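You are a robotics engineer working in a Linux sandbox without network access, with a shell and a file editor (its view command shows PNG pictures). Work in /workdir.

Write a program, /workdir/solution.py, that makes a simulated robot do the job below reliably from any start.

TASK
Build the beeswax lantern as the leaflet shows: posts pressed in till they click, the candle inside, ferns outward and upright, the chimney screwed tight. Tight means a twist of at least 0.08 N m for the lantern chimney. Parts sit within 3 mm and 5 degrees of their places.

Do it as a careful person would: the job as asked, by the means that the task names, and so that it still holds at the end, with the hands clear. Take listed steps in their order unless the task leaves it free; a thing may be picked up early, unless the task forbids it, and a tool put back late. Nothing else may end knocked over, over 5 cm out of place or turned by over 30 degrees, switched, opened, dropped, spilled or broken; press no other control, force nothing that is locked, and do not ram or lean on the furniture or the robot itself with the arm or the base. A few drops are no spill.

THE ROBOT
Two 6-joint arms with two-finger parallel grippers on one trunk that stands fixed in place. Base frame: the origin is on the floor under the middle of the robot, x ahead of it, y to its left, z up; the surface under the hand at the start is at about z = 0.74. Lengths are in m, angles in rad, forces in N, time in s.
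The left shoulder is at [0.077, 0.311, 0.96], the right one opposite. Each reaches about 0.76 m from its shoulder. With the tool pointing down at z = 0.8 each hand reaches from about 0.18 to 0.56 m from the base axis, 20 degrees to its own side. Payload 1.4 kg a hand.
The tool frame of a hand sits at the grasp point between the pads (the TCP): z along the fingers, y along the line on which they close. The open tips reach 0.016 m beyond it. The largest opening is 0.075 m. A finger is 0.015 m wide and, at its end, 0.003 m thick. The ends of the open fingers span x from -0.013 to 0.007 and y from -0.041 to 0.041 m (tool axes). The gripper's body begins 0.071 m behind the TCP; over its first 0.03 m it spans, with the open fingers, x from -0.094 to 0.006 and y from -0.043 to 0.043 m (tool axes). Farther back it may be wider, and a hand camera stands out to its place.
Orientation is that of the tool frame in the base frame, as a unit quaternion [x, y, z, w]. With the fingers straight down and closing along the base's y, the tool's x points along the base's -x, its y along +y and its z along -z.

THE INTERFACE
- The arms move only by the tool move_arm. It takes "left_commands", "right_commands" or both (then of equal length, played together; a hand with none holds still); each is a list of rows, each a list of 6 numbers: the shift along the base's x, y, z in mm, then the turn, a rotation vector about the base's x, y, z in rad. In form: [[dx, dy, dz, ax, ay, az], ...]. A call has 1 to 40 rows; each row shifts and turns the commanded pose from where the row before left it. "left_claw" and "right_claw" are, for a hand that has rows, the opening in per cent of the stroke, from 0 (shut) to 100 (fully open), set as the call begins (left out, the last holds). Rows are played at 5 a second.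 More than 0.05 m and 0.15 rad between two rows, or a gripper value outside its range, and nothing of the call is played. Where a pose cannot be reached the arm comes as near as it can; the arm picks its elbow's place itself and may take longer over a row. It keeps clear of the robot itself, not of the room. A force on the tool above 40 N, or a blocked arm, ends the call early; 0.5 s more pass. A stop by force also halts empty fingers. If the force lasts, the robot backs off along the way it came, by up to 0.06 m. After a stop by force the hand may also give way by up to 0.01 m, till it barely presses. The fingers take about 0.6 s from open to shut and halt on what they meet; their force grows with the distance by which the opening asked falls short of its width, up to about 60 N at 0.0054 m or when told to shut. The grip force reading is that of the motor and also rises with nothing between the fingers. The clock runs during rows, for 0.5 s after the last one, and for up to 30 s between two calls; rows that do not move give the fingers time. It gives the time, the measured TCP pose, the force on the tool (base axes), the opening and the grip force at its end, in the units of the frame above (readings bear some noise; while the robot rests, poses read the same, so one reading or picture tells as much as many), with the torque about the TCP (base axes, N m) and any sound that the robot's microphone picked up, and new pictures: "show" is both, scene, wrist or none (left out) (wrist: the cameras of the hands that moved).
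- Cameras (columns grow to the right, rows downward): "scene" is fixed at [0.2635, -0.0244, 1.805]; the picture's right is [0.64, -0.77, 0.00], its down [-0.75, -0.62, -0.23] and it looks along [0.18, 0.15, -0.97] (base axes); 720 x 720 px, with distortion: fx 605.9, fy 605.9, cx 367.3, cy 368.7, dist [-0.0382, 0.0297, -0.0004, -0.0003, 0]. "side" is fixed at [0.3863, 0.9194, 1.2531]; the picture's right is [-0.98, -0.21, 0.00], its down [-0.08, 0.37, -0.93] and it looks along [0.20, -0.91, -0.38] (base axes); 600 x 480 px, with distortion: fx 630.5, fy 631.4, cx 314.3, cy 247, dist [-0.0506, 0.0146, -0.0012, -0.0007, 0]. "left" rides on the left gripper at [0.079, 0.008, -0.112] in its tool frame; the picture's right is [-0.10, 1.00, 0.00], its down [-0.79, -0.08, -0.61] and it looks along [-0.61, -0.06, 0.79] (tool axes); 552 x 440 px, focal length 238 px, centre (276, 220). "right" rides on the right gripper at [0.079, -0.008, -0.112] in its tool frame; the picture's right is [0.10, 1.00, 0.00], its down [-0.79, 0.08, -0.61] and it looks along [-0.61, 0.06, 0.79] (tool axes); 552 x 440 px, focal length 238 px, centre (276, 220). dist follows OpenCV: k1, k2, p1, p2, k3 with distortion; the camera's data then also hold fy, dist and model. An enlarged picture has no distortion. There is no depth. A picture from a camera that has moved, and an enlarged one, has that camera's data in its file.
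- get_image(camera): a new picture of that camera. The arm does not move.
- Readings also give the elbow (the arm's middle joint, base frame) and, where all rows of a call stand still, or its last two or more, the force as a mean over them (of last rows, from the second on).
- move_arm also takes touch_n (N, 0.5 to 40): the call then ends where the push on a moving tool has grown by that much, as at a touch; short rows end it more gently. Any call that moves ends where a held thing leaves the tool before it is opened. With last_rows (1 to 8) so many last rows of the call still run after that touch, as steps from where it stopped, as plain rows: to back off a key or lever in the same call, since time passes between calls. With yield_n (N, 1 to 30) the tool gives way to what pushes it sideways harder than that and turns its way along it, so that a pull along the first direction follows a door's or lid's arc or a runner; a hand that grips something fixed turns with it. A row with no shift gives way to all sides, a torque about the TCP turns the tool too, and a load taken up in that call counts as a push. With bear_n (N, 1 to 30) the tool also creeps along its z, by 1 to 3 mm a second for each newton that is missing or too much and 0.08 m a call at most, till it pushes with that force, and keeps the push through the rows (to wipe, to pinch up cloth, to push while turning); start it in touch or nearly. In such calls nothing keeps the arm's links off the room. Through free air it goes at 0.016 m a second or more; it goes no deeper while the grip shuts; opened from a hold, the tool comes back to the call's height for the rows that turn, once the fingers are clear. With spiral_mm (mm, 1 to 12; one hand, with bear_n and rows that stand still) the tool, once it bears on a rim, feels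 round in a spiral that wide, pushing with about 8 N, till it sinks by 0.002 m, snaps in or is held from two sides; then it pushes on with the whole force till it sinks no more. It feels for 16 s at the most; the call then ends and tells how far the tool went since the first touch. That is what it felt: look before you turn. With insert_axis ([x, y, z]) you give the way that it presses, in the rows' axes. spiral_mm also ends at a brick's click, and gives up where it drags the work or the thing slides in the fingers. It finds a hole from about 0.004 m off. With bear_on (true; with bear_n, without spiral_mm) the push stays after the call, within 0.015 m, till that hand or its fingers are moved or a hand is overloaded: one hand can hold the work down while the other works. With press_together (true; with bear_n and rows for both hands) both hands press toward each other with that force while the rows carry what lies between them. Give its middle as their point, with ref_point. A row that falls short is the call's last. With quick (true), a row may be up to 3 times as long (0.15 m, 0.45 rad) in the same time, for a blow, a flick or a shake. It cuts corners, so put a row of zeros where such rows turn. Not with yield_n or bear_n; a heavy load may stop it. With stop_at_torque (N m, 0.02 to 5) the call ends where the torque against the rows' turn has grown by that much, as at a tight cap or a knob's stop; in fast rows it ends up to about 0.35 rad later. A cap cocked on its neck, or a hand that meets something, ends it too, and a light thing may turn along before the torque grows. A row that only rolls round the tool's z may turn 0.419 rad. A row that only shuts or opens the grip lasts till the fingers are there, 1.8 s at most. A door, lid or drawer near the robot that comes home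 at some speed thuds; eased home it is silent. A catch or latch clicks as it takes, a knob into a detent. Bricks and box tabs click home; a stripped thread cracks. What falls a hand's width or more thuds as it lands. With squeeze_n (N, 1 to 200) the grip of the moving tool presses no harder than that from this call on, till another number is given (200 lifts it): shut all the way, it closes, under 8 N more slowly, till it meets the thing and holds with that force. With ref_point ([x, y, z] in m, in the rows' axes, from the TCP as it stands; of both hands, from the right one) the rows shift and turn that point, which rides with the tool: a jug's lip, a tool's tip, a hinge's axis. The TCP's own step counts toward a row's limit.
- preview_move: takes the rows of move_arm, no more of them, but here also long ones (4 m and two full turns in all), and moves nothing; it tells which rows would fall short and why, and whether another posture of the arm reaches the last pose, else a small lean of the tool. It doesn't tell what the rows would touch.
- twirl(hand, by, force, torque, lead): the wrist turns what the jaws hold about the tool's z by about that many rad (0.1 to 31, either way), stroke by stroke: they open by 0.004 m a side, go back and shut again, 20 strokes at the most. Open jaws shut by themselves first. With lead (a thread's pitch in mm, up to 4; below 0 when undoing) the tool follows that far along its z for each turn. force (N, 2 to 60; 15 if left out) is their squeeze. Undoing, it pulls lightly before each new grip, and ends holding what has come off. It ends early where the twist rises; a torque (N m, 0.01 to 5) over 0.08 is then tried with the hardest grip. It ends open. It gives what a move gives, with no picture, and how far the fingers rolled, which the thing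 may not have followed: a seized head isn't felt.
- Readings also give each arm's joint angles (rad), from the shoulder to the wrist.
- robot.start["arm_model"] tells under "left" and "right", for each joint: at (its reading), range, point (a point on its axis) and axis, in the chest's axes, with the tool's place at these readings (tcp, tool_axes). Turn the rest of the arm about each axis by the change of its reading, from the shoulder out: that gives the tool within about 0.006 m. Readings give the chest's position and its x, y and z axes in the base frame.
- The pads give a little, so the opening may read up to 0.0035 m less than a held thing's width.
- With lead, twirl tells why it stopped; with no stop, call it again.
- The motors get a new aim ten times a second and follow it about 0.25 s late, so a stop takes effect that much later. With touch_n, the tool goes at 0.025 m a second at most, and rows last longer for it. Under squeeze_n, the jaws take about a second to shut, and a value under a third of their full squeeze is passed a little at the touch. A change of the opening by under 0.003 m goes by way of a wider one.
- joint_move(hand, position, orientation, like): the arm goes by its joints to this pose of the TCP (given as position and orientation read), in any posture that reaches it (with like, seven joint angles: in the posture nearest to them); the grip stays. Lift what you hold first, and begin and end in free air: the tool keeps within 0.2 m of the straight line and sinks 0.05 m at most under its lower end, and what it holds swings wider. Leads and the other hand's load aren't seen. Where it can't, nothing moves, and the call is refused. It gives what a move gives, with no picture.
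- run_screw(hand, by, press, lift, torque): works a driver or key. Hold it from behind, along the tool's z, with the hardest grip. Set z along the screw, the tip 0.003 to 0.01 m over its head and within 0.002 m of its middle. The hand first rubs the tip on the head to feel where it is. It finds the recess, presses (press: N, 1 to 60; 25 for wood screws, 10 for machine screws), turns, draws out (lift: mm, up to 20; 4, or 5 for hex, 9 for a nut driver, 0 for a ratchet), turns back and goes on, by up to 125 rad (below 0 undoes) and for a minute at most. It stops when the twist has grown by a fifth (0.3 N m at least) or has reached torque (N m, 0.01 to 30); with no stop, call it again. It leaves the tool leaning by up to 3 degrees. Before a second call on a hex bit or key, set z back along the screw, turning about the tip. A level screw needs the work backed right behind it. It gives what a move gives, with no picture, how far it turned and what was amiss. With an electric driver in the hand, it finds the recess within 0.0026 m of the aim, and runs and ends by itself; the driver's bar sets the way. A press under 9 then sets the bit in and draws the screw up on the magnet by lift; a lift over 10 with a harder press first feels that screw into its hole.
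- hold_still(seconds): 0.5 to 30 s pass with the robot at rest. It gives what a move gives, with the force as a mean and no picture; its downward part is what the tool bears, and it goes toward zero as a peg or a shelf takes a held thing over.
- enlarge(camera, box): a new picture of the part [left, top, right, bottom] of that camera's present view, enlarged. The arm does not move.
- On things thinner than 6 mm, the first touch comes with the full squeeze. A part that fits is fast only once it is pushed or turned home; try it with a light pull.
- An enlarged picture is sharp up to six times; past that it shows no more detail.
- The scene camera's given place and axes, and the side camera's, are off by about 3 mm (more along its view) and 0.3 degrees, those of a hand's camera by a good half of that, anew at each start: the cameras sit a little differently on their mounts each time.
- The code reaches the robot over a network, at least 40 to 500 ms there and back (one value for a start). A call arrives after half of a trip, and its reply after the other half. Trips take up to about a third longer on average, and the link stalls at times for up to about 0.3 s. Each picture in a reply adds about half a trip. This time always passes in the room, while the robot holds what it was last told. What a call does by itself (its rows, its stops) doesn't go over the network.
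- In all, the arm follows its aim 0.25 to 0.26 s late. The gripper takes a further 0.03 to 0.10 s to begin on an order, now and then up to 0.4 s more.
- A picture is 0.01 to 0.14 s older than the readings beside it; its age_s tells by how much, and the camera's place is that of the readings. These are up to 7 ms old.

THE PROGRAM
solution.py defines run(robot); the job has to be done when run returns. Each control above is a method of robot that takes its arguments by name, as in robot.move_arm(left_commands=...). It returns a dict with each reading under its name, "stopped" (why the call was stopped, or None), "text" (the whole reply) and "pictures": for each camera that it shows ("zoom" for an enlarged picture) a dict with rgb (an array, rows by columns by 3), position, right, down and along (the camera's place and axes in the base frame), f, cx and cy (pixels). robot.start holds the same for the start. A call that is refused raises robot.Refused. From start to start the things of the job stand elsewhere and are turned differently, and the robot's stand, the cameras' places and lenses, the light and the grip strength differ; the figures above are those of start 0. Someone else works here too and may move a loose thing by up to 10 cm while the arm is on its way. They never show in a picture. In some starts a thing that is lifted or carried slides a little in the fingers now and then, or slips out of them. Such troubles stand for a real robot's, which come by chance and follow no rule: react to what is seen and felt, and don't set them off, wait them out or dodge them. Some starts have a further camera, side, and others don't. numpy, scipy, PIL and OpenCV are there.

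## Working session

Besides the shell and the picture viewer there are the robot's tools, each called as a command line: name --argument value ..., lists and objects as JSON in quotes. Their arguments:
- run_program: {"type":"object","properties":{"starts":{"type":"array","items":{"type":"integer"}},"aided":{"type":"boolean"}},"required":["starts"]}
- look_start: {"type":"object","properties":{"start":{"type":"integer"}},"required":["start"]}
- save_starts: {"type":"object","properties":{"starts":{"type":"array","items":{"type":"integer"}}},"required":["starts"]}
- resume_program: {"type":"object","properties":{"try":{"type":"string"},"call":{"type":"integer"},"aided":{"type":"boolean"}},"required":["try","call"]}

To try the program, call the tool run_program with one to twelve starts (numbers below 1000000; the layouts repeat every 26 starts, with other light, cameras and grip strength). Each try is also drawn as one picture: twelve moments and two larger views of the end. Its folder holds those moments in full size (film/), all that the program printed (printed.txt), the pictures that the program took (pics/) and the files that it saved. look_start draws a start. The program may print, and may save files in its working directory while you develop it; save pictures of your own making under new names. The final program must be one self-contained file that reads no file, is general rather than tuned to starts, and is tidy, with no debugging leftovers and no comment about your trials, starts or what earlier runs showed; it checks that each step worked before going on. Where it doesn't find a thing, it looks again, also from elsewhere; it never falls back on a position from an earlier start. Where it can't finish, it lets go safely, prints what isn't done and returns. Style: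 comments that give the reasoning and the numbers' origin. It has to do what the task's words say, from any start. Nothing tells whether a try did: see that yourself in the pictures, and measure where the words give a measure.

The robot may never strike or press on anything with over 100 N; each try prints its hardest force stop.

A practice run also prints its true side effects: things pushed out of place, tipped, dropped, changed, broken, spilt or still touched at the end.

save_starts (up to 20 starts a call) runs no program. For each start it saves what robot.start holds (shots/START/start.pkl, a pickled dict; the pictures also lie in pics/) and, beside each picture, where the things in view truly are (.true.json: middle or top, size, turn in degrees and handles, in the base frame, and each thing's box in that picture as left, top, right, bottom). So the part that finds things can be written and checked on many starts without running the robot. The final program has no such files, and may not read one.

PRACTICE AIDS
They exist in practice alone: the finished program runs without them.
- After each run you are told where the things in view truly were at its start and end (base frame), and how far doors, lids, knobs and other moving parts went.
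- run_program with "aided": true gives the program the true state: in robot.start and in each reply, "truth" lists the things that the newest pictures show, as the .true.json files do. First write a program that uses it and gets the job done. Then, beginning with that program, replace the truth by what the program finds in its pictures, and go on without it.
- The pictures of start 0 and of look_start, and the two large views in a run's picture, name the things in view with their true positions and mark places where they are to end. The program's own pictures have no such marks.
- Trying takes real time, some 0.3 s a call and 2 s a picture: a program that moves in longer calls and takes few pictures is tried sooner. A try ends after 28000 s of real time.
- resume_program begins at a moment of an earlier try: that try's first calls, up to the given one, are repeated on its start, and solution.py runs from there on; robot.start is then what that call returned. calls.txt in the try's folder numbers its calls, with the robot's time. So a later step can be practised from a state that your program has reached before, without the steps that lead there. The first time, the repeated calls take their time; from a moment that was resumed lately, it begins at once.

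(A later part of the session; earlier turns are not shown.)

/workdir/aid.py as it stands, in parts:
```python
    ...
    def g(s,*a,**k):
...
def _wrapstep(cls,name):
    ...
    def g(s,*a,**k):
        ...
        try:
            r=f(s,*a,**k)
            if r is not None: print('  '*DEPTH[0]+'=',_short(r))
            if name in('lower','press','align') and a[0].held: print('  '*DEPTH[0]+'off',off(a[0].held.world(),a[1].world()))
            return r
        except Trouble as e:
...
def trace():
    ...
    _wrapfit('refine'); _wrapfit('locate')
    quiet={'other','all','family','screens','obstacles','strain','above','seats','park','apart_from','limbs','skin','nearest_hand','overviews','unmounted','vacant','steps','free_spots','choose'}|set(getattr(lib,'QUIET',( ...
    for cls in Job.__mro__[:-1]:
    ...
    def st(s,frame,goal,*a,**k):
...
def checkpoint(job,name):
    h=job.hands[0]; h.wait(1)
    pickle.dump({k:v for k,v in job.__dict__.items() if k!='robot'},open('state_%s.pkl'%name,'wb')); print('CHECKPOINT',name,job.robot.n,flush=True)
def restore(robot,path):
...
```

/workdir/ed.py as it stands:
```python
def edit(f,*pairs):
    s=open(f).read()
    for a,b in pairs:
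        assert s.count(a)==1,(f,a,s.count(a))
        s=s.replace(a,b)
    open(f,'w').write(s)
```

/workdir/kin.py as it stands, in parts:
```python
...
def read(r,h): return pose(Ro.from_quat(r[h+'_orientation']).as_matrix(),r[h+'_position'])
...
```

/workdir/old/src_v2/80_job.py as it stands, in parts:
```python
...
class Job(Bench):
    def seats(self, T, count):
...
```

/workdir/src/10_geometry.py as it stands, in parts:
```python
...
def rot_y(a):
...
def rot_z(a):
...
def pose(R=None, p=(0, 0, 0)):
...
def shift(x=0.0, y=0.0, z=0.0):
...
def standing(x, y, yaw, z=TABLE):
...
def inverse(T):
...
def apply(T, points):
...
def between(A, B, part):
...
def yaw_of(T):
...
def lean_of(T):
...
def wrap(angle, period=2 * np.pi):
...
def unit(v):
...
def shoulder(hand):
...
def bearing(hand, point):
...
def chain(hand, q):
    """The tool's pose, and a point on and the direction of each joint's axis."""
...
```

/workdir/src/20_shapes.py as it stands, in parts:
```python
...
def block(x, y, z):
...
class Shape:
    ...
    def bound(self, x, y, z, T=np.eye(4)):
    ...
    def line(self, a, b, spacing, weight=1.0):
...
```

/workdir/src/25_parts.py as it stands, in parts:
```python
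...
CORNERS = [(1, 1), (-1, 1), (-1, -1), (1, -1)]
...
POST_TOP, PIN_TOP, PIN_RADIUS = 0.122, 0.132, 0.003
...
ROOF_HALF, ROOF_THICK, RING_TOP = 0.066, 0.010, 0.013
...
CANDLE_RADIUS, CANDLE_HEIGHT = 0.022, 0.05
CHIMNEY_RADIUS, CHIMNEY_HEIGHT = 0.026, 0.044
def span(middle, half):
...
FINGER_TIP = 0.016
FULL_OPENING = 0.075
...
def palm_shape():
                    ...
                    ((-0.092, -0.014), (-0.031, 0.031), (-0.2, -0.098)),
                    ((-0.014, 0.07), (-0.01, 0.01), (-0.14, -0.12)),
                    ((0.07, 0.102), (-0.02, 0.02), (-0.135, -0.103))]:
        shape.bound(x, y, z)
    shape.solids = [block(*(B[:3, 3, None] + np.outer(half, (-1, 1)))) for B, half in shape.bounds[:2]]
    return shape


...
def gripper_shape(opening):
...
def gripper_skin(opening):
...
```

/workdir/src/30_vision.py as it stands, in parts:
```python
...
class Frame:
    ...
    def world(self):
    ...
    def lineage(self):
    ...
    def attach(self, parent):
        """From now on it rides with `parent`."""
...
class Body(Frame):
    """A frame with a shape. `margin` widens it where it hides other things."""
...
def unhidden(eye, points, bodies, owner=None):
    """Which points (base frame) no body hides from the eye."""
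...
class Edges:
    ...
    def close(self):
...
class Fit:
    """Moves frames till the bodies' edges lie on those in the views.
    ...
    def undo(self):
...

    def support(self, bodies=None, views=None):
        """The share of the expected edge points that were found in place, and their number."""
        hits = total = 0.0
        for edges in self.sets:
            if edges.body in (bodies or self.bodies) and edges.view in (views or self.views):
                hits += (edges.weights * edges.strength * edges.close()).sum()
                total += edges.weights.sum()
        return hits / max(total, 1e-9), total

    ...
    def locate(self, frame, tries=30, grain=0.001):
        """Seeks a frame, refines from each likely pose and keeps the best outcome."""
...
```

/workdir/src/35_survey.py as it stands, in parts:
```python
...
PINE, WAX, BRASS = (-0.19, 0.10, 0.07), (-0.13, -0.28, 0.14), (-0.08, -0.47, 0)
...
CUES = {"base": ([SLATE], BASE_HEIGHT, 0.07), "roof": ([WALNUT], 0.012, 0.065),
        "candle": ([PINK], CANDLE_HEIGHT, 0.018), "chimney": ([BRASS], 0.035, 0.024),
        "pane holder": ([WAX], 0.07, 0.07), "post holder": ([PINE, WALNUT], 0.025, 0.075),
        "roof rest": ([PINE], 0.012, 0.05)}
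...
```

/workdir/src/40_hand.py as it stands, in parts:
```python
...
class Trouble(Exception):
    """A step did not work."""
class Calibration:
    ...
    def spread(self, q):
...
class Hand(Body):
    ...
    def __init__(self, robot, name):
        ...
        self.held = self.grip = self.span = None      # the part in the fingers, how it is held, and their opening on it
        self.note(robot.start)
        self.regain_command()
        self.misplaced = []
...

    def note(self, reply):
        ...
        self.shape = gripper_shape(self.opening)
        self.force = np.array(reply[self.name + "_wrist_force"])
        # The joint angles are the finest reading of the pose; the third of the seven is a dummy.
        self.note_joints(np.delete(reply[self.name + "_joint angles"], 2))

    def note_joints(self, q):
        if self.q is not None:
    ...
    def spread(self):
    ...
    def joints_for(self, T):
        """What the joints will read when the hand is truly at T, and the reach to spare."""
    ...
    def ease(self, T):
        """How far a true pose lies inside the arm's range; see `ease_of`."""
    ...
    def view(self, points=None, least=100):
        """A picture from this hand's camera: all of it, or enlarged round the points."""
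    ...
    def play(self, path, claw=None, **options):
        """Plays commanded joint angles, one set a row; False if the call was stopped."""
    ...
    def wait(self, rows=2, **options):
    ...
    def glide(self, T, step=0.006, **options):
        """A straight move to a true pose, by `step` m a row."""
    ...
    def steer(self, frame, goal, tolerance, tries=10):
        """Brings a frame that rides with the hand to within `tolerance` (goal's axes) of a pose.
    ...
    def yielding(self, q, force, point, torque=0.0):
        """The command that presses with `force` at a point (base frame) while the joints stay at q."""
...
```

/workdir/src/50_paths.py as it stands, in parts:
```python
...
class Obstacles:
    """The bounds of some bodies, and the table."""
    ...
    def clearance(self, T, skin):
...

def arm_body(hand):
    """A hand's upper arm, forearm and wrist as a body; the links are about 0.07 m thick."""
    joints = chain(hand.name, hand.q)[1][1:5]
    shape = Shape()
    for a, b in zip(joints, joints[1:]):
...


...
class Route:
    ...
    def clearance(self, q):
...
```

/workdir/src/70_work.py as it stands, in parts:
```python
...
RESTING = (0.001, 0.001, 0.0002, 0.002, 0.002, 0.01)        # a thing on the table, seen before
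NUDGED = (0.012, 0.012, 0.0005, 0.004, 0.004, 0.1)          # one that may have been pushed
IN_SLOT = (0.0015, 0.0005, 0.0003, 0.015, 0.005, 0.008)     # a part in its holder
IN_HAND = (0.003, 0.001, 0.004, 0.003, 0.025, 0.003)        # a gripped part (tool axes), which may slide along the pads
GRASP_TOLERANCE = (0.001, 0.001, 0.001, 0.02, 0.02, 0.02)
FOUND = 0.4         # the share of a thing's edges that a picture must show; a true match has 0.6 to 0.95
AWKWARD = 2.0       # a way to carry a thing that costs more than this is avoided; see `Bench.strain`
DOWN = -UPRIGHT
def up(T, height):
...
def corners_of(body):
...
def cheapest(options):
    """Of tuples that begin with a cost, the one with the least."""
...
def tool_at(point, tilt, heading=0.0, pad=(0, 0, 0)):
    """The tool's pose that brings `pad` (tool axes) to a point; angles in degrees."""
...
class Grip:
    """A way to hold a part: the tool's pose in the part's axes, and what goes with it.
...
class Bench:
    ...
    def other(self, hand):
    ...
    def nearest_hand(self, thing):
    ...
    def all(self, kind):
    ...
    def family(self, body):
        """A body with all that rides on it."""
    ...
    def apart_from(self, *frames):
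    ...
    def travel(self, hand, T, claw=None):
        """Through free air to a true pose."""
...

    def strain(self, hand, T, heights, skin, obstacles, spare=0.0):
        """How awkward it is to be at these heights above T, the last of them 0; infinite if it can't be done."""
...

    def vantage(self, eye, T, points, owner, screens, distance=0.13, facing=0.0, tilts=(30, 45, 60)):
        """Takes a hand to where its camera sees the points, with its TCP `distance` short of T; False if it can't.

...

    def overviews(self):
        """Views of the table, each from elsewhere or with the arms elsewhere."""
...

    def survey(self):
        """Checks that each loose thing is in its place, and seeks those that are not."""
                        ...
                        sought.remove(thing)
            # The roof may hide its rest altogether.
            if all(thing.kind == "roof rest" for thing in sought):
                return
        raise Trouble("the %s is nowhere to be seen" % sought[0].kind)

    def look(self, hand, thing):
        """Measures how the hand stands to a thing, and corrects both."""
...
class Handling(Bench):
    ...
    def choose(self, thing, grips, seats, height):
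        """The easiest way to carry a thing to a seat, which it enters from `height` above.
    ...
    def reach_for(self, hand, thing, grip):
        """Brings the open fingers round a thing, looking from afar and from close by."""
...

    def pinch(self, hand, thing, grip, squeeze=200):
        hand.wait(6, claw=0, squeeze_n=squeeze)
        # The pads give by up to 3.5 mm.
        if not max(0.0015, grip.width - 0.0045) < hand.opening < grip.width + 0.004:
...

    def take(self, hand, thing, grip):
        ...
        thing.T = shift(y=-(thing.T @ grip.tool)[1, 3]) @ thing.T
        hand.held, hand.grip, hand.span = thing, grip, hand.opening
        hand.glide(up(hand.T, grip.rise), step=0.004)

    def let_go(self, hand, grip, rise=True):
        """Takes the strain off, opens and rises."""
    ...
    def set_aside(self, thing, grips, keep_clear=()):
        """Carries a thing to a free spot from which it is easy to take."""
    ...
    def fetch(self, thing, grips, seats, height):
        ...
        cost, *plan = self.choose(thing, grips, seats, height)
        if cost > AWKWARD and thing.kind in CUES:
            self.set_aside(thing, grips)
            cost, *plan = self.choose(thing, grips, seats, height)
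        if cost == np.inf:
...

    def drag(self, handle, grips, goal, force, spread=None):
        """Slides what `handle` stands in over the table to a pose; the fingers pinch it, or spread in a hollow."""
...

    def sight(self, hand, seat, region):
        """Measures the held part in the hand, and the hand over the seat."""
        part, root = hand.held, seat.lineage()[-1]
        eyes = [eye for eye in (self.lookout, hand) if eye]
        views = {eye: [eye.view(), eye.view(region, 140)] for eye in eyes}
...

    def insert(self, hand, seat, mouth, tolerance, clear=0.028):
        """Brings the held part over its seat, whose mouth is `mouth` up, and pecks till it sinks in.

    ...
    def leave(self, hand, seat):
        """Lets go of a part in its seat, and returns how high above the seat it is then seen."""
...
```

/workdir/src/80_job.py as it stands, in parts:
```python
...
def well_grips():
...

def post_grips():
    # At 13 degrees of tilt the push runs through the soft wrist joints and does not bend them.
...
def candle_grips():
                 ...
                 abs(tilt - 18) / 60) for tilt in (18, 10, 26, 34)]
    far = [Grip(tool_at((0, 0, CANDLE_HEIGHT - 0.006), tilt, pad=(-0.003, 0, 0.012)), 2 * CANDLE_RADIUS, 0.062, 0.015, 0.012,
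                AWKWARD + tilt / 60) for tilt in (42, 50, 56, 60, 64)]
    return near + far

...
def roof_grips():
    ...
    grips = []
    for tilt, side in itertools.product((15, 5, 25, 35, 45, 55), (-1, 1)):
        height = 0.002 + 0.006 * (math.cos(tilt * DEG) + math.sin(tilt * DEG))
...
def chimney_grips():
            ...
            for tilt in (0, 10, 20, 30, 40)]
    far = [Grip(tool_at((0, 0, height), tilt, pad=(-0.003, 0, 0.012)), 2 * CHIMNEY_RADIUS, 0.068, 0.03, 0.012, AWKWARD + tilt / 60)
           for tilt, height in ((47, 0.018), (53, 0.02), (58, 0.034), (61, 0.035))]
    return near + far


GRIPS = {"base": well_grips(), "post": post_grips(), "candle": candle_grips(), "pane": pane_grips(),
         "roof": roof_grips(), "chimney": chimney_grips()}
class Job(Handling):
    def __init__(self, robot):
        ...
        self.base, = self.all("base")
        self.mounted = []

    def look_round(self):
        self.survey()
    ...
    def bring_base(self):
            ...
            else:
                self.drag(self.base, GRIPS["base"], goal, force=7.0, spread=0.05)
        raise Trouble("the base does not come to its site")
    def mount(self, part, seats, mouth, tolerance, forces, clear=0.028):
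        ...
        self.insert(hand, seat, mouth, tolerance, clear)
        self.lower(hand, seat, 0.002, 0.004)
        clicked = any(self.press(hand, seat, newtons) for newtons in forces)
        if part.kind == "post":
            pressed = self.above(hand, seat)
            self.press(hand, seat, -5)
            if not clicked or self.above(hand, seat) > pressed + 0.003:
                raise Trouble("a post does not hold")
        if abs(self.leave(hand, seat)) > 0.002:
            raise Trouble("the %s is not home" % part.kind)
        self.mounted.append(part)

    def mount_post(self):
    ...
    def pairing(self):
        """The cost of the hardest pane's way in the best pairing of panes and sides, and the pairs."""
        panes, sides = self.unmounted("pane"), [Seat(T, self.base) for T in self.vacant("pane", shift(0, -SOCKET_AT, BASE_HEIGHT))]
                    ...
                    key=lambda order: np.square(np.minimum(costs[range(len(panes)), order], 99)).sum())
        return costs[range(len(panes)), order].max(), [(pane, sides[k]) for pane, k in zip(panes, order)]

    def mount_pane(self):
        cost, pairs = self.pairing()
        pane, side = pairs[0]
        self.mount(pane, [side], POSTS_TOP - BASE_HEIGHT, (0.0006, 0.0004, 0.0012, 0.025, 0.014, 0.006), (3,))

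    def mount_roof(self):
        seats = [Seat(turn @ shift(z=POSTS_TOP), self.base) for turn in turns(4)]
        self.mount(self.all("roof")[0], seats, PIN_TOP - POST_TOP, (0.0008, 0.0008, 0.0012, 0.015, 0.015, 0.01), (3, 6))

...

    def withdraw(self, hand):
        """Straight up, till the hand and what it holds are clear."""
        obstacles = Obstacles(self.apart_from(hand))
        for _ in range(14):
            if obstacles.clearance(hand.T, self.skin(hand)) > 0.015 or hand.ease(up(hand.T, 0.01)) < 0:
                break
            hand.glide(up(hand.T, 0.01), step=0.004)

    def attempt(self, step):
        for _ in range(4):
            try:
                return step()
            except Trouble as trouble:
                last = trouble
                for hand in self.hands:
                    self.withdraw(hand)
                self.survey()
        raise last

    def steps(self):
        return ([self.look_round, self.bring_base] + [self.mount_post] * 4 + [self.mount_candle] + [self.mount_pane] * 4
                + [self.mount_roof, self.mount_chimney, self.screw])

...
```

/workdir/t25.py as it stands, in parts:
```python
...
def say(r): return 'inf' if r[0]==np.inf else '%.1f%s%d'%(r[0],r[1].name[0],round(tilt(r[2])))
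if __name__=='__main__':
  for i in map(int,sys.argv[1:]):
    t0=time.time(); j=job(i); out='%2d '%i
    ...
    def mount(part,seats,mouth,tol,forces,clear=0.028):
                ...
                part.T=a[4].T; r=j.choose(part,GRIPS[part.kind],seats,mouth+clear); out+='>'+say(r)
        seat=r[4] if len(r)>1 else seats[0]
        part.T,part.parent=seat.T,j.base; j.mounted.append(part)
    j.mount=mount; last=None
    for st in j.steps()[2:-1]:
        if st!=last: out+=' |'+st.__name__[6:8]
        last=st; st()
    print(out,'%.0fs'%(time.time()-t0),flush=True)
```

View /workdir/v/a.jpg

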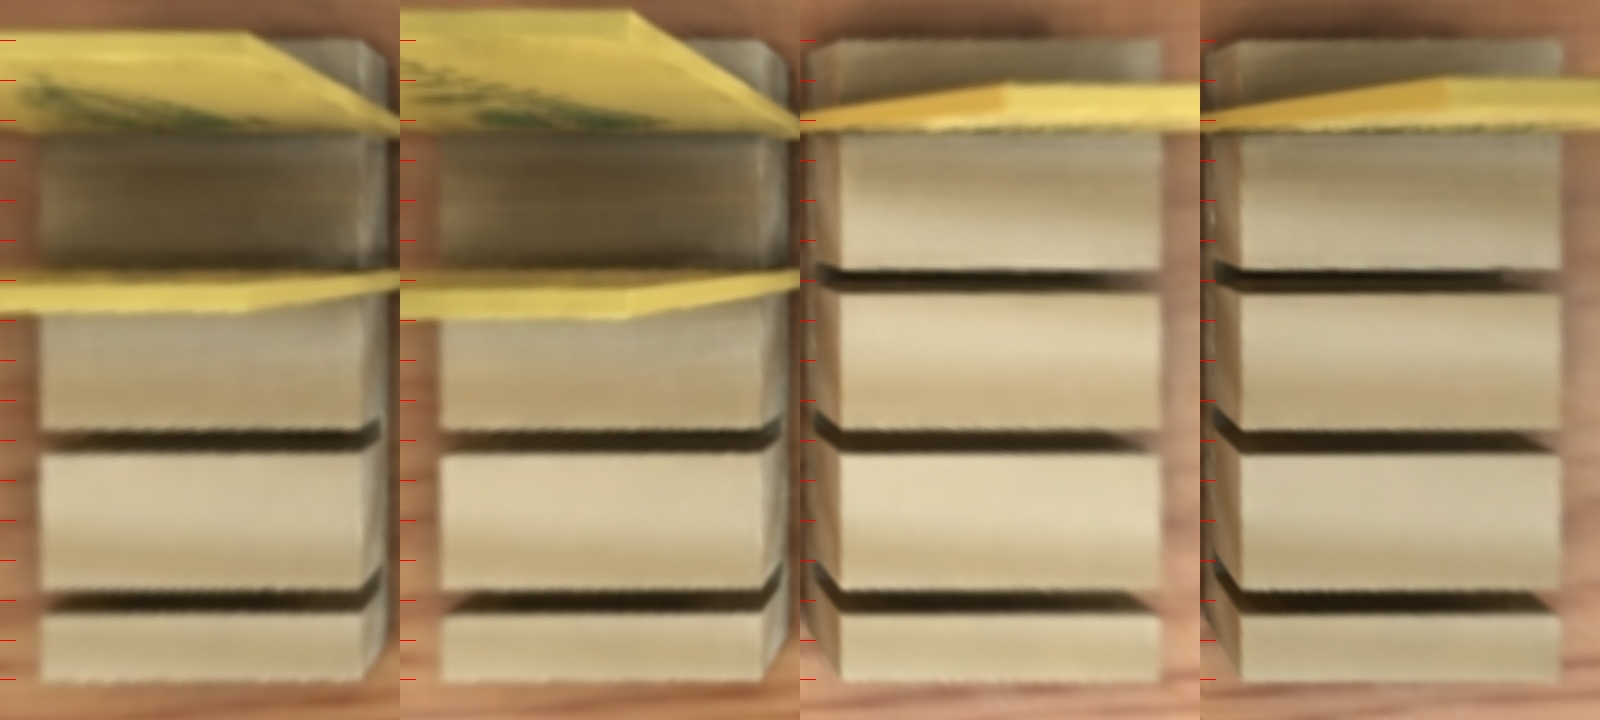

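```bash
cd /workdir; python3 - <<'EOF'
from ed import edit
edit('src/25_parts.py',
('''                    ((-0.014, 0.07), (-0.01, 0.01), (-0.14, -0.12)),
                    ((0.07, 0.102), (-0.02, 0.02), (-0.135, -0.103))]:
        shape.bound(x, y, z)
    shape.solids = [block(*(B[:3, 3, None] + np.outer(half, (-1, 1)))) for B, half in shape.bounds[:2]]
    return shape
''','''                    ((-0.014, 0.07), (-0.01, 0.01), (-0.14, -0.12))]:
        shape.bound(x, y, z)
    shape.solids = [block(*(B[:3, 3, None] + np.outer(half, (-1, 1)))) for B, half in shape.bounds[:2]]
    return shape.bound(span(0, 0.013), span(0, 0.021), (-0.024, 0.002), pose(rot_y(-38 * DEG), (0.079, 0, -0.112)))
'''))
edit('src/35_survey.py',('"pane holder": ([WAX], 0.07, 0.07)','"pane holder": ([WAX, PINE], 0.05, 0.075)'))
edit('src/30_vision.py',
('''    def support(self, bodies=None, views=None):
        """The share of the expected edge points that were found in place, and their number."""
        hits = total = 0.0
        for edges in self.sets:
            if edges.body in (bodies or self.bodies) and edges.view in (views or self.views):
                hits += (edges.weights * edges.strength * edges.close()).sum()
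                total += edges.weights.sum()
''','''    def support(self, bodies=None, level=False):
        """The share of the expected edge points (or of those on level edges) that were found, and their number."""
        hits = total = 0.0
        for edges in self.sets:
            if edges.body in (bodies or self.bodies):
                weights = edges.weights * (1 - level * abs(edges.tangents[:, 2]))
                hits += (weights * edges.strength * edges.close()).sum()
                total += weights.sum()
'''))
edit('src/40_hand.py',
('''        self.note(robot.start)
''','''        self.clicked = False
        self.note(robot.start)
'''),
('''        self.force = np.array(reply[self.name + "_wrist_force"])
''','''        self.force = np.array(reply[self.name + "_wrist_force"])
        # A post snaps into its socket and pops out of it.
        heard = " ".join(line for line in reply["text"].splitlines() if line.startswith("heard"))
        self.clicked = "snap" in heard or self.clicked and "pop" not in heard
'''))
edit('src/50_paths.py',
('''def arm_body(hand):
    """A hand's upper arm, forearm and wrist as a body; the links are about 0.07 m thick."""
    joints = chain(hand.name, hand.q)[1][1:5]
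''','''def arm_body(hand, q=None):
    """A hand's upper arm, forearm and wrist as a body; the links are about 0.07 m thick."""
    joints = chain(hand.name, hand.q if q is None else q)[1][1:5]
'''))
s=open('src/70_work.py').read()
a=s.index('    def vantage('); b=s.index('    def overviews(')
s=s[:a]+'''    def vantage(self, eye, T, points, owner, screens, facing=0.0):
        """Takes an empty hand to where its camera sees the points round T; False if there is no such place.

        `facing` is the cosine that the line of sight should have with T's y axis.
        """
        target, options = T[:3, 3], []
        for heading, tilt, distance, aside in itertools.product(range(-105, 106, 15), (20, 35, 50, 65),
                                                                (0.13, 0.19, 0.26), (0, -0.45, 0.45)):
            # Beyond the fingertips, a little toward the camera's side, the view is free.
            spot = (0.015, aside * (distance + 0.11), distance)
            place = tool_at(target, tilt, bearing(eye.name, target) / DEG + heading, spot)
            lens = (place @ eye.camera.T)[:3, 3]
            slant = max(0, facing - abs(unit(lens - target) @ T[:3, 1]))
            options.append((4 * distance + 0.4 * abs(aside) + 6 * slant ** 2, place, lens))
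        obstacles, skin, best = Obstacles(screens), gripper_skin(FULL_OPENING), (np.inf,)
        for cost, place, lens in sorted(options, key=lambda option: option[0]):
            if cost < best[0]:
                cost += self.strain(eye, place, (0,), skin, obstacles, spare=0.025)
            if cost < best[0]:
                best = cheapest([best, (cost + 3 * (1 - unhidden(lens, points, screens, owner).mean()), place)])
        if len(best) > 1:
            self.travel(eye, best[1], claw=FULL_OPENING)
        return len(best) > 1

'''+s[b:]
a=s.index('    def drag('); b=s.index('    def sight(')
s=s[:a]+'''    def drag(self, thing, grips, goal, force, down, claw):
        """Slides a thing over the table to a pose, against about `force` N of friction.

        The fingers go to the opening `claw`, to pinch it or to spread in a hollow, and press it `down`.
        """
        obstacles = Obstacles([other for other in self.things if other is not thing], table=False)
        way = [between(thing.T, goal, part) for part in (0, 0.5, 1)]
        cost, *plan = cheapest(
            (grip.cost + sum(self.strain(hand, T @ grip.tool, (grip.dip, 0), gripper_skin(grip.width), obstacles) for T in way),
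             hand, grip) for hand in self.hands for grip in grips)
        if cost == np.inf:
            raise Trouble("the %s can't be drawn nearer" % thing.kind)
        hand, grip = plan
        self.reach_for(hand, thing, grip)
        hand.play([hand.yielding(hand.q, DOWN * down, hand.T[:3, 3])] * 2)
        self.pinch(hand, thing, grip, claw=claw)
        thing.attach(hand)
        for _ in range(4):
            start, now = hand.T, thing.world()
            turn = wrap(yaw_of(goal) - yaw_of(now))
            if norm(goal[:2, 3] - now[:2, 3]) < 0.008 and abs(turn) < 5 * DEG:
                break
            end = standing(*goal[:2, 3], turn, 0) @ shift(*-now[:2, 3]) @ start
            way = end[:3, 3] - start[:3, 3]
            count = max(3, math.ceil(max(norm(way) / 0.006, abs(turn) / 0.04)))
            # The friction, at a mean radius of 0.053 m, is shared between sliding and turning.
            drive = np.append(way, 0.053 * turn) / math.hypot(norm(way), 0.053 * turn) * force
            path = []
            for k in range(count + 1):
                T, push = between(start, end, k / count), drive * min(1, (k + 1) / 4)
                path.append(hand.yielding(hand.joints_for(T)[0], push[:3] + DOWN * down, T[:3, 3], UPRIGHT * 0.053 * push[3]))
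            hand.play(path + path[-1:])
            force *= 1.2
        self.let_go(hand, grip)
        thing.T, thing.doubt = standing(*thing.T[:2, 3], yaw_of(thing.T)), NUDGED
        self.withdraw(hand)
        self.look(hand, thing)

'''+s[b:]
a=s.index('    def insert(')
s=s[:a]+'''    def insert(self, hand, seat, mouth, tolerance, clear):
        """Brings the held part over its seat, whose mouth is `mouth` up, and pecks till it sinks in.

        The joints land up to a millimetre off at random, so the first pecks all aim
        at the measured place; later ones feel round it.
        """
        part, entrance = hand.held, up(seat.world(), mouth)
        self.travel(hand, up(entrance, clear) @ inverse(part.T))
        lowered = Body("hand", seat.world() @ inverse(part.T), shape=hand.shape)
        screens = self.apart_from(part) + [hand, arm_body(hand), lowered, arm_body(hand, hand.joints_for(lowered.T)[0])]
        eye, foot = self.other(hand), part.shape.points[part.shape.points[:, 2] < 0.02][::2]
        self.lookout = eye if self.vantage(eye, entrance, apply(up(entrance, 0.005), foot), None, screens, 0.75) else None
        self.sight(hand, seat, mouth)
        self.lower(hand, seat, mouth + 0.012, 0.006)
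        around = [(0, 0)] * 4 + [(2, 0), (-2, 0), (0, 1.5), (0, -1.5), (0, 0), (0, 0), (3.5, 0), (-3.5, 0), (0, 2.5), (0, -2.5)]
        rim = 0.0
        for attempt, offset in enumerate(around):
            def aim(z):
                return up(seat.world(), mouth + z) @ shift(*np.multiply(offset, tolerance[:2]))

            if attempt % 2 == 0 or abs(rim) > 0.0018:
                hand.steer(part, aim(0.005 + max(rim, 0)), np.multiply(tolerance, 2), tries=4)
                self.sight(hand, seat, mouth)
            hand.steer(part, aim(0.002), tolerance, tries=6)
            hand.steer(part, aim(-0.005), tolerance, tries=1)
            rim = self.above(hand, seat) - mouth
            if hand.clicked or rim < -min(0.0025, mouth / 2) and self.sink(hand, seat):
                return
        raise Trouble("the %s does not go in" % part.kind)

    def sink(self, hand, seat):
        """Lowers a part that has entered in growing steps, as long as it follows; else lifts it back."""
        entered, step = self.above(hand, seat), 0.006
        while self.above(hand, seat) > 0.004:
            aim = max(0.001, self.above(hand, seat) - step)
            self.lower(hand, seat, aim, 0.003)
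            if not hand.clicked and (self.above(hand, seat) > aim + 0.003 or lean_of(hand.held.world()) > 0.05):
                self.lower(hand, seat, entered + 0.008, 0.004)
                return False
            step = min(0.022, step * 1.6)
        return True

    def above(self, hand, seat):
        """How high the held part is above its seat."""
        return (inverse(seat.world()) @ hand.held.world())[2, 3]

    def lower(self, hand, seat, height, step=0.002):
        hand.glide(up(seat.world(), height) @ inverse(hand.held.T), step=step)

    def press(self, hand, seat, newtons):
        """Presses the held part down on its seat, or pulls at it if `newtons` is below 0."""
        q = hand.joints_for(up(seat.world(), self.above(hand, seat)) @ inverse(hand.held.T))[0]
        hand.play([hand.yielding(q, DOWN * newtons, hand.T[:3, 3])] * 3)

    def gauge(self, eye, part, seat):
        """How high a part stands above its seat, as a hand's camera sees it."""
        root = seat.lineage()[-1]
        views = [eye.view(), eye.view(corners_of(part))]
        free = {eye: eye.spread(), root: RESTING, part: (0.0005, 0.0005, 0.003, 0.01, 0.01, 0.01)}
        fit = Fit(views, self.family(root), self.screens(), free).locate(part)
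        # Only the level edges count: an empty groove's upright ones look like a pane's.
        if fit.support([part], level=True)[0] < FOUND:
            fit.undo()
            raise Trouble("the %s is not in its place" % part.kind)
        return (inverse(seat.T) @ part.T)[2, 3]
'''
open('src/70_work.py','w').write(s)
edit('src/70_work.py',
('IN_HAND = (0.003, 0.001, 0.004, 0.003, 0.025, 0.003) ','IN_HAND = (0.003, 0.001, 0.005, 0.003, 0.035, 0.003) '),
('''    def sight(self, hand, seat, region):
        """Measures the held part in the hand, and the hand over the seat."""
        part, root = hand.held, seat.lineage()[-1]
''','''    def sight(self, hand, seat, mouth):
        """Measures the held part in the hand, and the hand over the seat."""
        part, root = hand.held, seat.lineage()[-1]
        half = abs(part.shape.points[:, :2]).max(0) + 0.008
        region = apply(seat.world(), [(*(half * corner), mouth + z) for corner in CORNERS for z in (-0.012, 0.025)])
'''),
('''    def pinch(self, hand, thing, grip, squeeze=200):
        hand.wait(6, claw=0, squeeze_n=squeeze)
''','''    def pinch(self, hand, thing, grip, squeeze=200, claw=0.0):
        hand.wait(6, claw=claw, squeeze_n=squeeze)
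'''),
('''        hand.held, hand.grip, hand.span = thing, grip, hand.opening
''','''        hand.held, hand.grip, hand.span, hand.clicked = thing, grip, hand.opening, False
'''),
('''    def strain(self''','''    def withdraw(self, hand):
        """Straight up, till the hand and what it holds are clear of all else."""
        obstacles, skin, height = Obstacles(self.apart_from(hand)), self.skin(hand), 0.0
        while obstacles.clearance(up(hand.T, height), skin) < 0.025 and hand.ease(up(hand.T, height + 0.01)) > 0 and height < 0.16:
            height += 0.01
        if height:
            hand.glide(up(hand.T, height), step=0.004)

    def strain(self'''),
('''            # The roof may hide its rest altogether.
            if all(thing.kind == "roof rest" for thing in sought):
''','''            # The roof may hide its rest altogether, and an empty holder is of no more use.
            sought_parts = [thing for thing in sought if thing.kind in GRIPS or len(self.family(thing)) > 1]
            if not sought_parts:
'''),
('% sought[0].kind)','% sought_parts[0].kind)'),
('''        if cost > AWKWARD and thing.kind in CUES:
            self.set_aside(thing, grips)
''','''        if cost > AWKWARD and thing.kind in CUES:
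            self.set_aside(thing, grips)
'''))
s=open('src/80_job.py').read()
a=s.index('    def withdraw('); b=s.index('    def steps(')
s=s[:a]+'''    def attempt(self, step):
        """Does a step; after any trouble it draws back, looks at the whole table and tries anew."""
        for failures in range(5):
            try:
                if failures:
                    for hand in self.hands:
                        self.withdraw(hand)
                    self.survey()
                return step()
            except Trouble as trouble:
                last = trouble
        raise last

'''+s[b:]
open('src/80_job.py','w').write(s)
edit('src/80_job.py',
('''def post_grips():''','''def wall_grips():
    """On either end wall of the pane holder, 17 mm thick, with one fingertip in the empty slot behind it."""
    return [Grip(tool_at((0, end * 0.073, 0.022), tilt, heading, (-0.003, 0, 0.011)), 0.017, 0.023, 0.016, 0, tilt / 60)
            for end in (-1, 1) for tilt in (0, 15) for heading in (0, 180)]


def top_grips():
    """Both fingertips on the roof, 0.04 m short of its middle."""
    return [Grip(pose(rot_z(heading * DEG)) @ tool_at((-0.04, 0, ROOF_THICK), tilt, pad=(0.003, 0, FINGER_TIP)),
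                 0.05, 0.05, 0.015, 0, tilt / 60) for tilt in (30, 40, 46, 52) for heading in range(0, 360, 15)]


def post_grips():'''),
('''    far = [Grip(tool_at((0, 0, CANDLE_HEIGHT - 0.006), tilt, pad=(-0.003, 0, 0.012)), 2 * CANDLE_RADIUS, 0.062, 0.015, 0.012,
                AWKWARD + tilt / 60) for tilt in (42, 50, 56, 60, 64)]
''','''    far = [Grip(tool_at((0, 0, 0.04), tilt, pad=(-0.003, 0, ahead)), 2 * CANDLE_RADIUS, 0.062, 0.018, 0.012, AWKWARD + tilt / 20)
           for tilt, ahead in ((42, 0.01), (50, 0.01), (56, 0.012), (61, 0.014), (65, 0.018), (66, 0.022))]
'''),
('''    far = [Grip(tool_at((0, 0, height), tilt, pad=(-0.003, 0, 0.012)), 2 * CHIMNEY_RADIUS, 0.068, 0.03, 0.012, AWKWARD + tilt / 60)
           for tilt, height in ((47, 0.018), (53, 0.02), (58, 0.034), (61, 0.035))]
''','''    far = [Grip(tool_at((0, 0, 0.018), tilt, pad=(-0.003, 0, ahead)), 2 * CHIMNEY_RADIUS, 0.068, 0.024, 0.012, AWKWARD + tilt / 20)
           for tilt, ahead in ((47, 0.01), (53, 0.013), (57, 0.018), (59, 0.023))]
'''),
('itertools.product((15, 5, 25, 35, 45, 55), (-1, 1))','itertools.product((15, 5, 25, 35, 45), (-1, 1))'),
('GRIPS = {"base": well_grips(), "post"','GRIPS = {"base": well_grips(), "post"'),
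('force=7.0, spread=0.05)','force=7.0, down=3.0, claw=0.05)'),
('''        self.mounted = []
''','''        self.mounted = []
        self.rack_home = None
'''),
('''        self.lower(hand, seat, 0.002, 0.004)
        clicked = any(self.press(hand, seat, newtons) for newtons in forces)
        if part.kind == "post":
            pressed = self.above(hand, seat)
            self.press(hand, seat, -5)
            if not clicked or self.above(hand, seat) > pressed + 0.003:
                raise Trouble("a post does not hold")
        if abs(self.leave(hand, seat)) > 0.002:
            raise Trouble("the %s is not home" % part.kind)
        self.mounted.append(part)
''','''        for newtons in forces:
            if not hand.clicked:
                self.press(hand, seat, newtons)
        if part.kind == "post":
            # One that has not taken comes 10 mm or more out of its socket at this pull.
            self.press(hand, seat, -5)
        hand.play([hand.q] * 2)
        self.sight(hand, seat, mouth)
        if self.above(hand, seat) > 0.002:
            raise Trouble("the %s is not home" % part.kind)
        self.let_go(hand, hand.grip)
        part.T, part.parent = seat.T, seat.parent
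        self.mounted.append(part)
        try:
            self.gauge(self.lookout or hand, part, seat)
        except Trouble:
            pass
'''),
('''        cost, pairs = self.pairing()
        pane, side = pairs[0]
''','''        cost, pane, side = self.pairing()[0]
        if cost > AWKWARD:
            self.bring_rack()
            cost, pane, side = self.pairing()[0]
'''),
('''        """The cost of the hardest pane's way in the best pairing of panes and sides, and the pairs."""''',
'''        """The best pairing of panes and sides, the nearest pane first, each with the cost of its way."""'''),
('''        return costs[range(len(panes)), order].max(), [(pane, sides[k]) for pane, k in zip(panes, order)]
''','''        return [(row[k], pane, sides[k]) for row, pane, k in zip(costs, panes, order)]

    def slide_rack(self, goal):
        rack, = self.all("pane holder")
        self.drag(rack, wall_grips(), goal, force=1.5, down=0.5, claw=0.0)

    def bring_rack(self):
        """Draws the pane holder nearer and turns its end to the hand, as little as brings all panes within reach."""
        rack, = self.all("pane holder")
        start, obstacles = rack.T, Obstacles(self.apart_from(rack), table=False)
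        away = bearing(self.nearest_hand(rack).name, start[:3, 3])
        askew, best = wrap(away - yaw_of(start) - np.pi / 2, np.pi), (np.inf,)
        for pull, share in itertools.product(np.arange(0, 0.13, 0.02), (0, 0.5, 1)):
            cost = 10 * pull + abs(askew * share)
            rack.T = standing(*start[:2, 3] - pull * rot_z(away)[:2, 0], yaw_of(start) + askew * share)
            if cost < best[0] and obstacles.clearance(rack.T, rack.shape.skin()) > 0.02:
                best = cheapest([best, (cost + 2 * max(pair[0] for pair in self.pairing()), rack.T)])
        rack.T = start
        if len(best) == 1:
            raise Trouble("the panes are out of reach")
        if self.rack_home is None:
            self.rack_home = start
        self.slide_rack(best[1])

    def return_rack(self):
        for _ in range(3):
            rack, = self.all("pane holder")
            if self.rack_home is None or max(np.divide(gap(rack.T, self.rack_home), (0.02, 12 * DEG))) < 1:
                return
            self.slide_rack(self.rack_home)
'''),
('''        self.mount(self.all("roof")[0], seats, PIN_TOP''','''        roof, = self.all("roof")
        for _ in range(3):
            if self.choose(roof, GRIPS["roof"], seats, 0.04)[0] > AWKWARD / 2 and roof.parent is None:
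                nearer = unit(shoulder(self.nearest_hand(roof).name) - roof.T[:3, 3]) * (0.045, 0.045, 0)
                self.drag(roof, top_grips(), shift(*nearer) @ roof.T, force=4.0, down=8.0, claw=0.05)
        self.mount(roof, seats, PIN_TOP'''),
('[self.mount_roof, self.mount_chimney, self.screw])','[self.return_rack, self.mount_roof, self.mount_chimney, self.screw])'),
)
edit('t25.py',
('''        seat=r[4] if len(r)>1 else seats[0]
''','''        seat=r[4] if len(r)>1 else seats[0]
        if len(r)>1 and EYE:
            h=r[1]; par,T0=part.parent,part.T; part.parent,part.T,h.held=h,inverse(r[2].tool),part; h.opening=r[2].width; h.shape=gripper_shape(h.opening)
            try: j.insert(h,seat,mouth,tol,clear)
            except StopIteration:
                e=j.lookout
                if e is None: out+='(NO EYE)'
                else: d=e.camera.world()[:3,3]-up(seat.world(),mouth)[:3,3]; out+='(%.0f %.1f)'%(norm(d)*100,abs(unit(d)@seat.world()[:3,1]))
            h.held=None
'''),
('''    j.mount=mount;''','''    def travel(h,T,claw=None): h.note_joints(h.joints_for(T)[0])
    def sight(*a): raise StopIteration
    def drag(t,grips,goal,**k):
        global out
        ob=Obstacles([o for o in j.things if o is not t],table=False); w=[between(t.T,goal,p) for p in(0,.5,1)]
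        out+=' DRAG %.0fmm %.0fdeg '%(gap(t.T,goal)[0]*1000,gap(t.T,goal)[1]/DEG)+say(cheapest((g.cost+sum(j.strain(h,T@g.tool,(g.dip,0),gripper_skin(g.width),ob) for T in w),h,g) for h in j.hands for g in grips)); t.T=goal
    j.travel=travel; j.sight=sight; j.drag=drag
    j.mount=mount;'''),
("if __name__=='__main__':\n","EYE=os.environ.get('EYE')\nif __name__=='__main__':\n"),
("last=st; st()","last=st\n        try: st()\n        except Trouble as e: out+=' !!'+str(e)"))
EOF
(timeout 560 python3 t25.py 4 5 6 10 11 13 16 > v/o1.txt 2>&1; EYE=1 python3 t25.py 7 >> v/o1.txt 2>&1 ) & timeout 560 python3 t25.py 19 20 22 24 25 1 8 > v/o2.txt 2>&1;  EYE=1 python3 t25.py 20 >> v/o2.txt 2>&1; wait; cat v/o1.txt v/o2.txt | sed 's/|po[^|(]*|/|/'
```

```text
 4 site 0.30 -0.05 | drag 1.0r42 |ca 0.0r18 |pa 0.2r10 0.9r10 0.6r32 DRAG 80mm 24deg 0.2r0 0.4r20 |_r DRAG 80mm 24deg 0.2r0 |ro 0.2l25 |ch 0.2l10 14s
 5 site 0.30 -0.05 | drag 0.1l12 |ca 0.1r26 |pa 0.2r10 0.8r10 0.6r32 DRAG 100mm 23deg 0.2r0 0.4r20 |_r DRAG 100mm 23deg 0.2r0 |ro 0.4l35 |ch 0.2l10 15s
 6 site 0.30 -0.05 | drag 0.0r12 |ca 0.0r18 |pa 0.3r20 0.2r10 0.7r10 0.9r10 |_r |ro DRAG 43mm 0deg 0.8l46 0.5l45 |ch 0.4r20 15s
10 site 0.30 -0.05 | drag 0.0r12 |ca 0.8l26 |pa 0.2r10 0.3r10 0.4r20 DRAG 60mm 13deg 0.3r0 0.4r20 |_r DRAG 60mm 13deg 0.3r0 |ro DRAG 42mm 0deg 0.6l30 0.8l15 |ch 0.7r0 19s
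11 site 0.32 -0.06 | drag 0.0r12 |ca inf>4.7r42>0.0r18 |pa 0.2r10 0.5r10 0.7r32 DRAG 80mm 17deg 0.3r0 0.5r20 |_r DRAG 80mm 17deg 0.3r0 |ro 0.5l35 |ch 0.3l10 22s
13 site 0.32 -0.06 | drag 0.0r12 |ca inf>7.1l65>0.0l18 |pa 0.2r10 0.2r10 DRAG 100mm 6deg 1.5r15 0.4r20 0.4r20 |_r DRAG 100mm 6deg 1.5r15 |ro 0.4l35 |ch 0.2l10 26s
16 site 0.30 -0.05 | drag 0.0r12 |ca 0.0r18 |pa 0.2r10 0.4r20 0.5r10 DRAG 60mm 1deg 0.3r0 0.4r20 |_r DRAG 60mm 1deg 0.3r0 |ro 0.5l45 |ch 0.8l40 15s
 7 site 0.30 -0.05 | drag 0.0l12 |po 0.3l13(34 0.8) 0.0l13(34 0.6) 0.0l13(34 0.7) 0.0l13(34 0.7) |ca 0.0r18(31 0.7) |pa 0.2r10(25 1.0) 0.4r20(25 1.0) 0.2r10(27 0.7) 0.4r20(28 0.9) |_r |ro 0.0l15(25 0.9) |ch 0.2r10(25 1.0) 26s
19 site 0.30 -0.05 | drag 0.0r12 |ca inf>4.7r42>0.0r18 |pa 0.2r10 0.7r10 0.5r20 DRAG 80mm 21deg 0.2r0 0.4r20 |_r DRAG 80mm 21deg 0.2r0 |ro 0.0l15 |ch 4.6l47>4.7l47>0.2l10 29s
20 site 0.37 -0.08 ['candle']| aside 0.3r18 drag 0.7l32 |ca 0.0r18 |pa 0.3r10 0.5r20 0.4r20 0.7r20 |_r |ro 0.4l35 |ch 6.3l59>7.4l59>0.4l20 21s
22 site 0.32 -0.06 | drag 0.0r12 |ca 0.0r18 |pa 0.3r20 0.1r10 DRAG 20mm 38deg 0.2r0 0.4r20 0.3r10 |_r DRAG 20mm 38deg 0.2r0 |ro 0.4l35 |ch 0.8l40 25s
24 site 0.30 -0.05 | drag 0.0l12 |ca 0.0r18 |pa 0.3r10 0.2r10 0.7r20 DRAG 80mm 12deg 0.3r0 0.4r20 |_r DRAG 80mm 12deg 0.3r0 |ro 0.4l35 |ch 0.2l10 16s
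25 site 0.30 -0.05 | drag 0.3r22 |ca 0.0r18 |pa 0.3r20 0.1r10 DRAG 60mm 41deg 0.2r0 0.4r20 0.4r10 |_r DRAG 60mm 41deg 0.2r0 |ro DRAG 43mm 0deg 1.0l46 0.7l45 |ch 0.2l10 27s
 1 site 0.30 -0.05 ['chimney']| aside 0.3r10 drag 0.4l22 |ca 0.6r26 |pa 0.3r20 0.2r10 0.4r20 0.2r10 |_r |ro 0.9l45 |ch 0.2l10 19s
 8 site 0.30 -0.05 | drag 0.0r12 |ca 0.5r26 |pa 0.3r20 0.2r10 0.5r10 0.7r10 |_r |ro 0.6l45 |ch 0.2l10 17s
20 site 0.37 -0.08 ['candle']| aside 0.3r18 drag 0.7l32 |po 1.0l42(25 0.9) 0.3l22(27 0.8) 0.2l13(34 0.6) 0.0l13(31 1.0) |ca 0.0r18(28 0.8) |pa 0.3r10(27 0.9) 0.5r20(25 1.0) 0.4r20(31 1.0) 0.7r20(25 1.0) |_r |ro 0.4l35(31 0.9) |ch 6.3l59>7.4l59>0.4l20(25 1.0) 34s
```

```bash
cd /workdir; sed -i 's|> AWKWARD / 2 and roof.parent|> AWKWARD and roof.parent|; s|cost + 2 \* max(pair\[0\]|cost + max(pair[0]|' src/80_job.py; python3 - <<'EOF'
from ed import edit
edit('aid.py',("if name in('lower','press','align') and a[0].held","if name in('press','sight') and a[0].held"),
("'free_spots','choose'}","'free_spots','choose','lower','pairing','site'}"),
("print('CHECKPOINT',name,job.robot.n,flush=True)","print('CHECKPOINT',name,job.robot.n,time.strftime('%H:%M:%S'),flush=True)"))
EOF
```

```text
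(no output)
```

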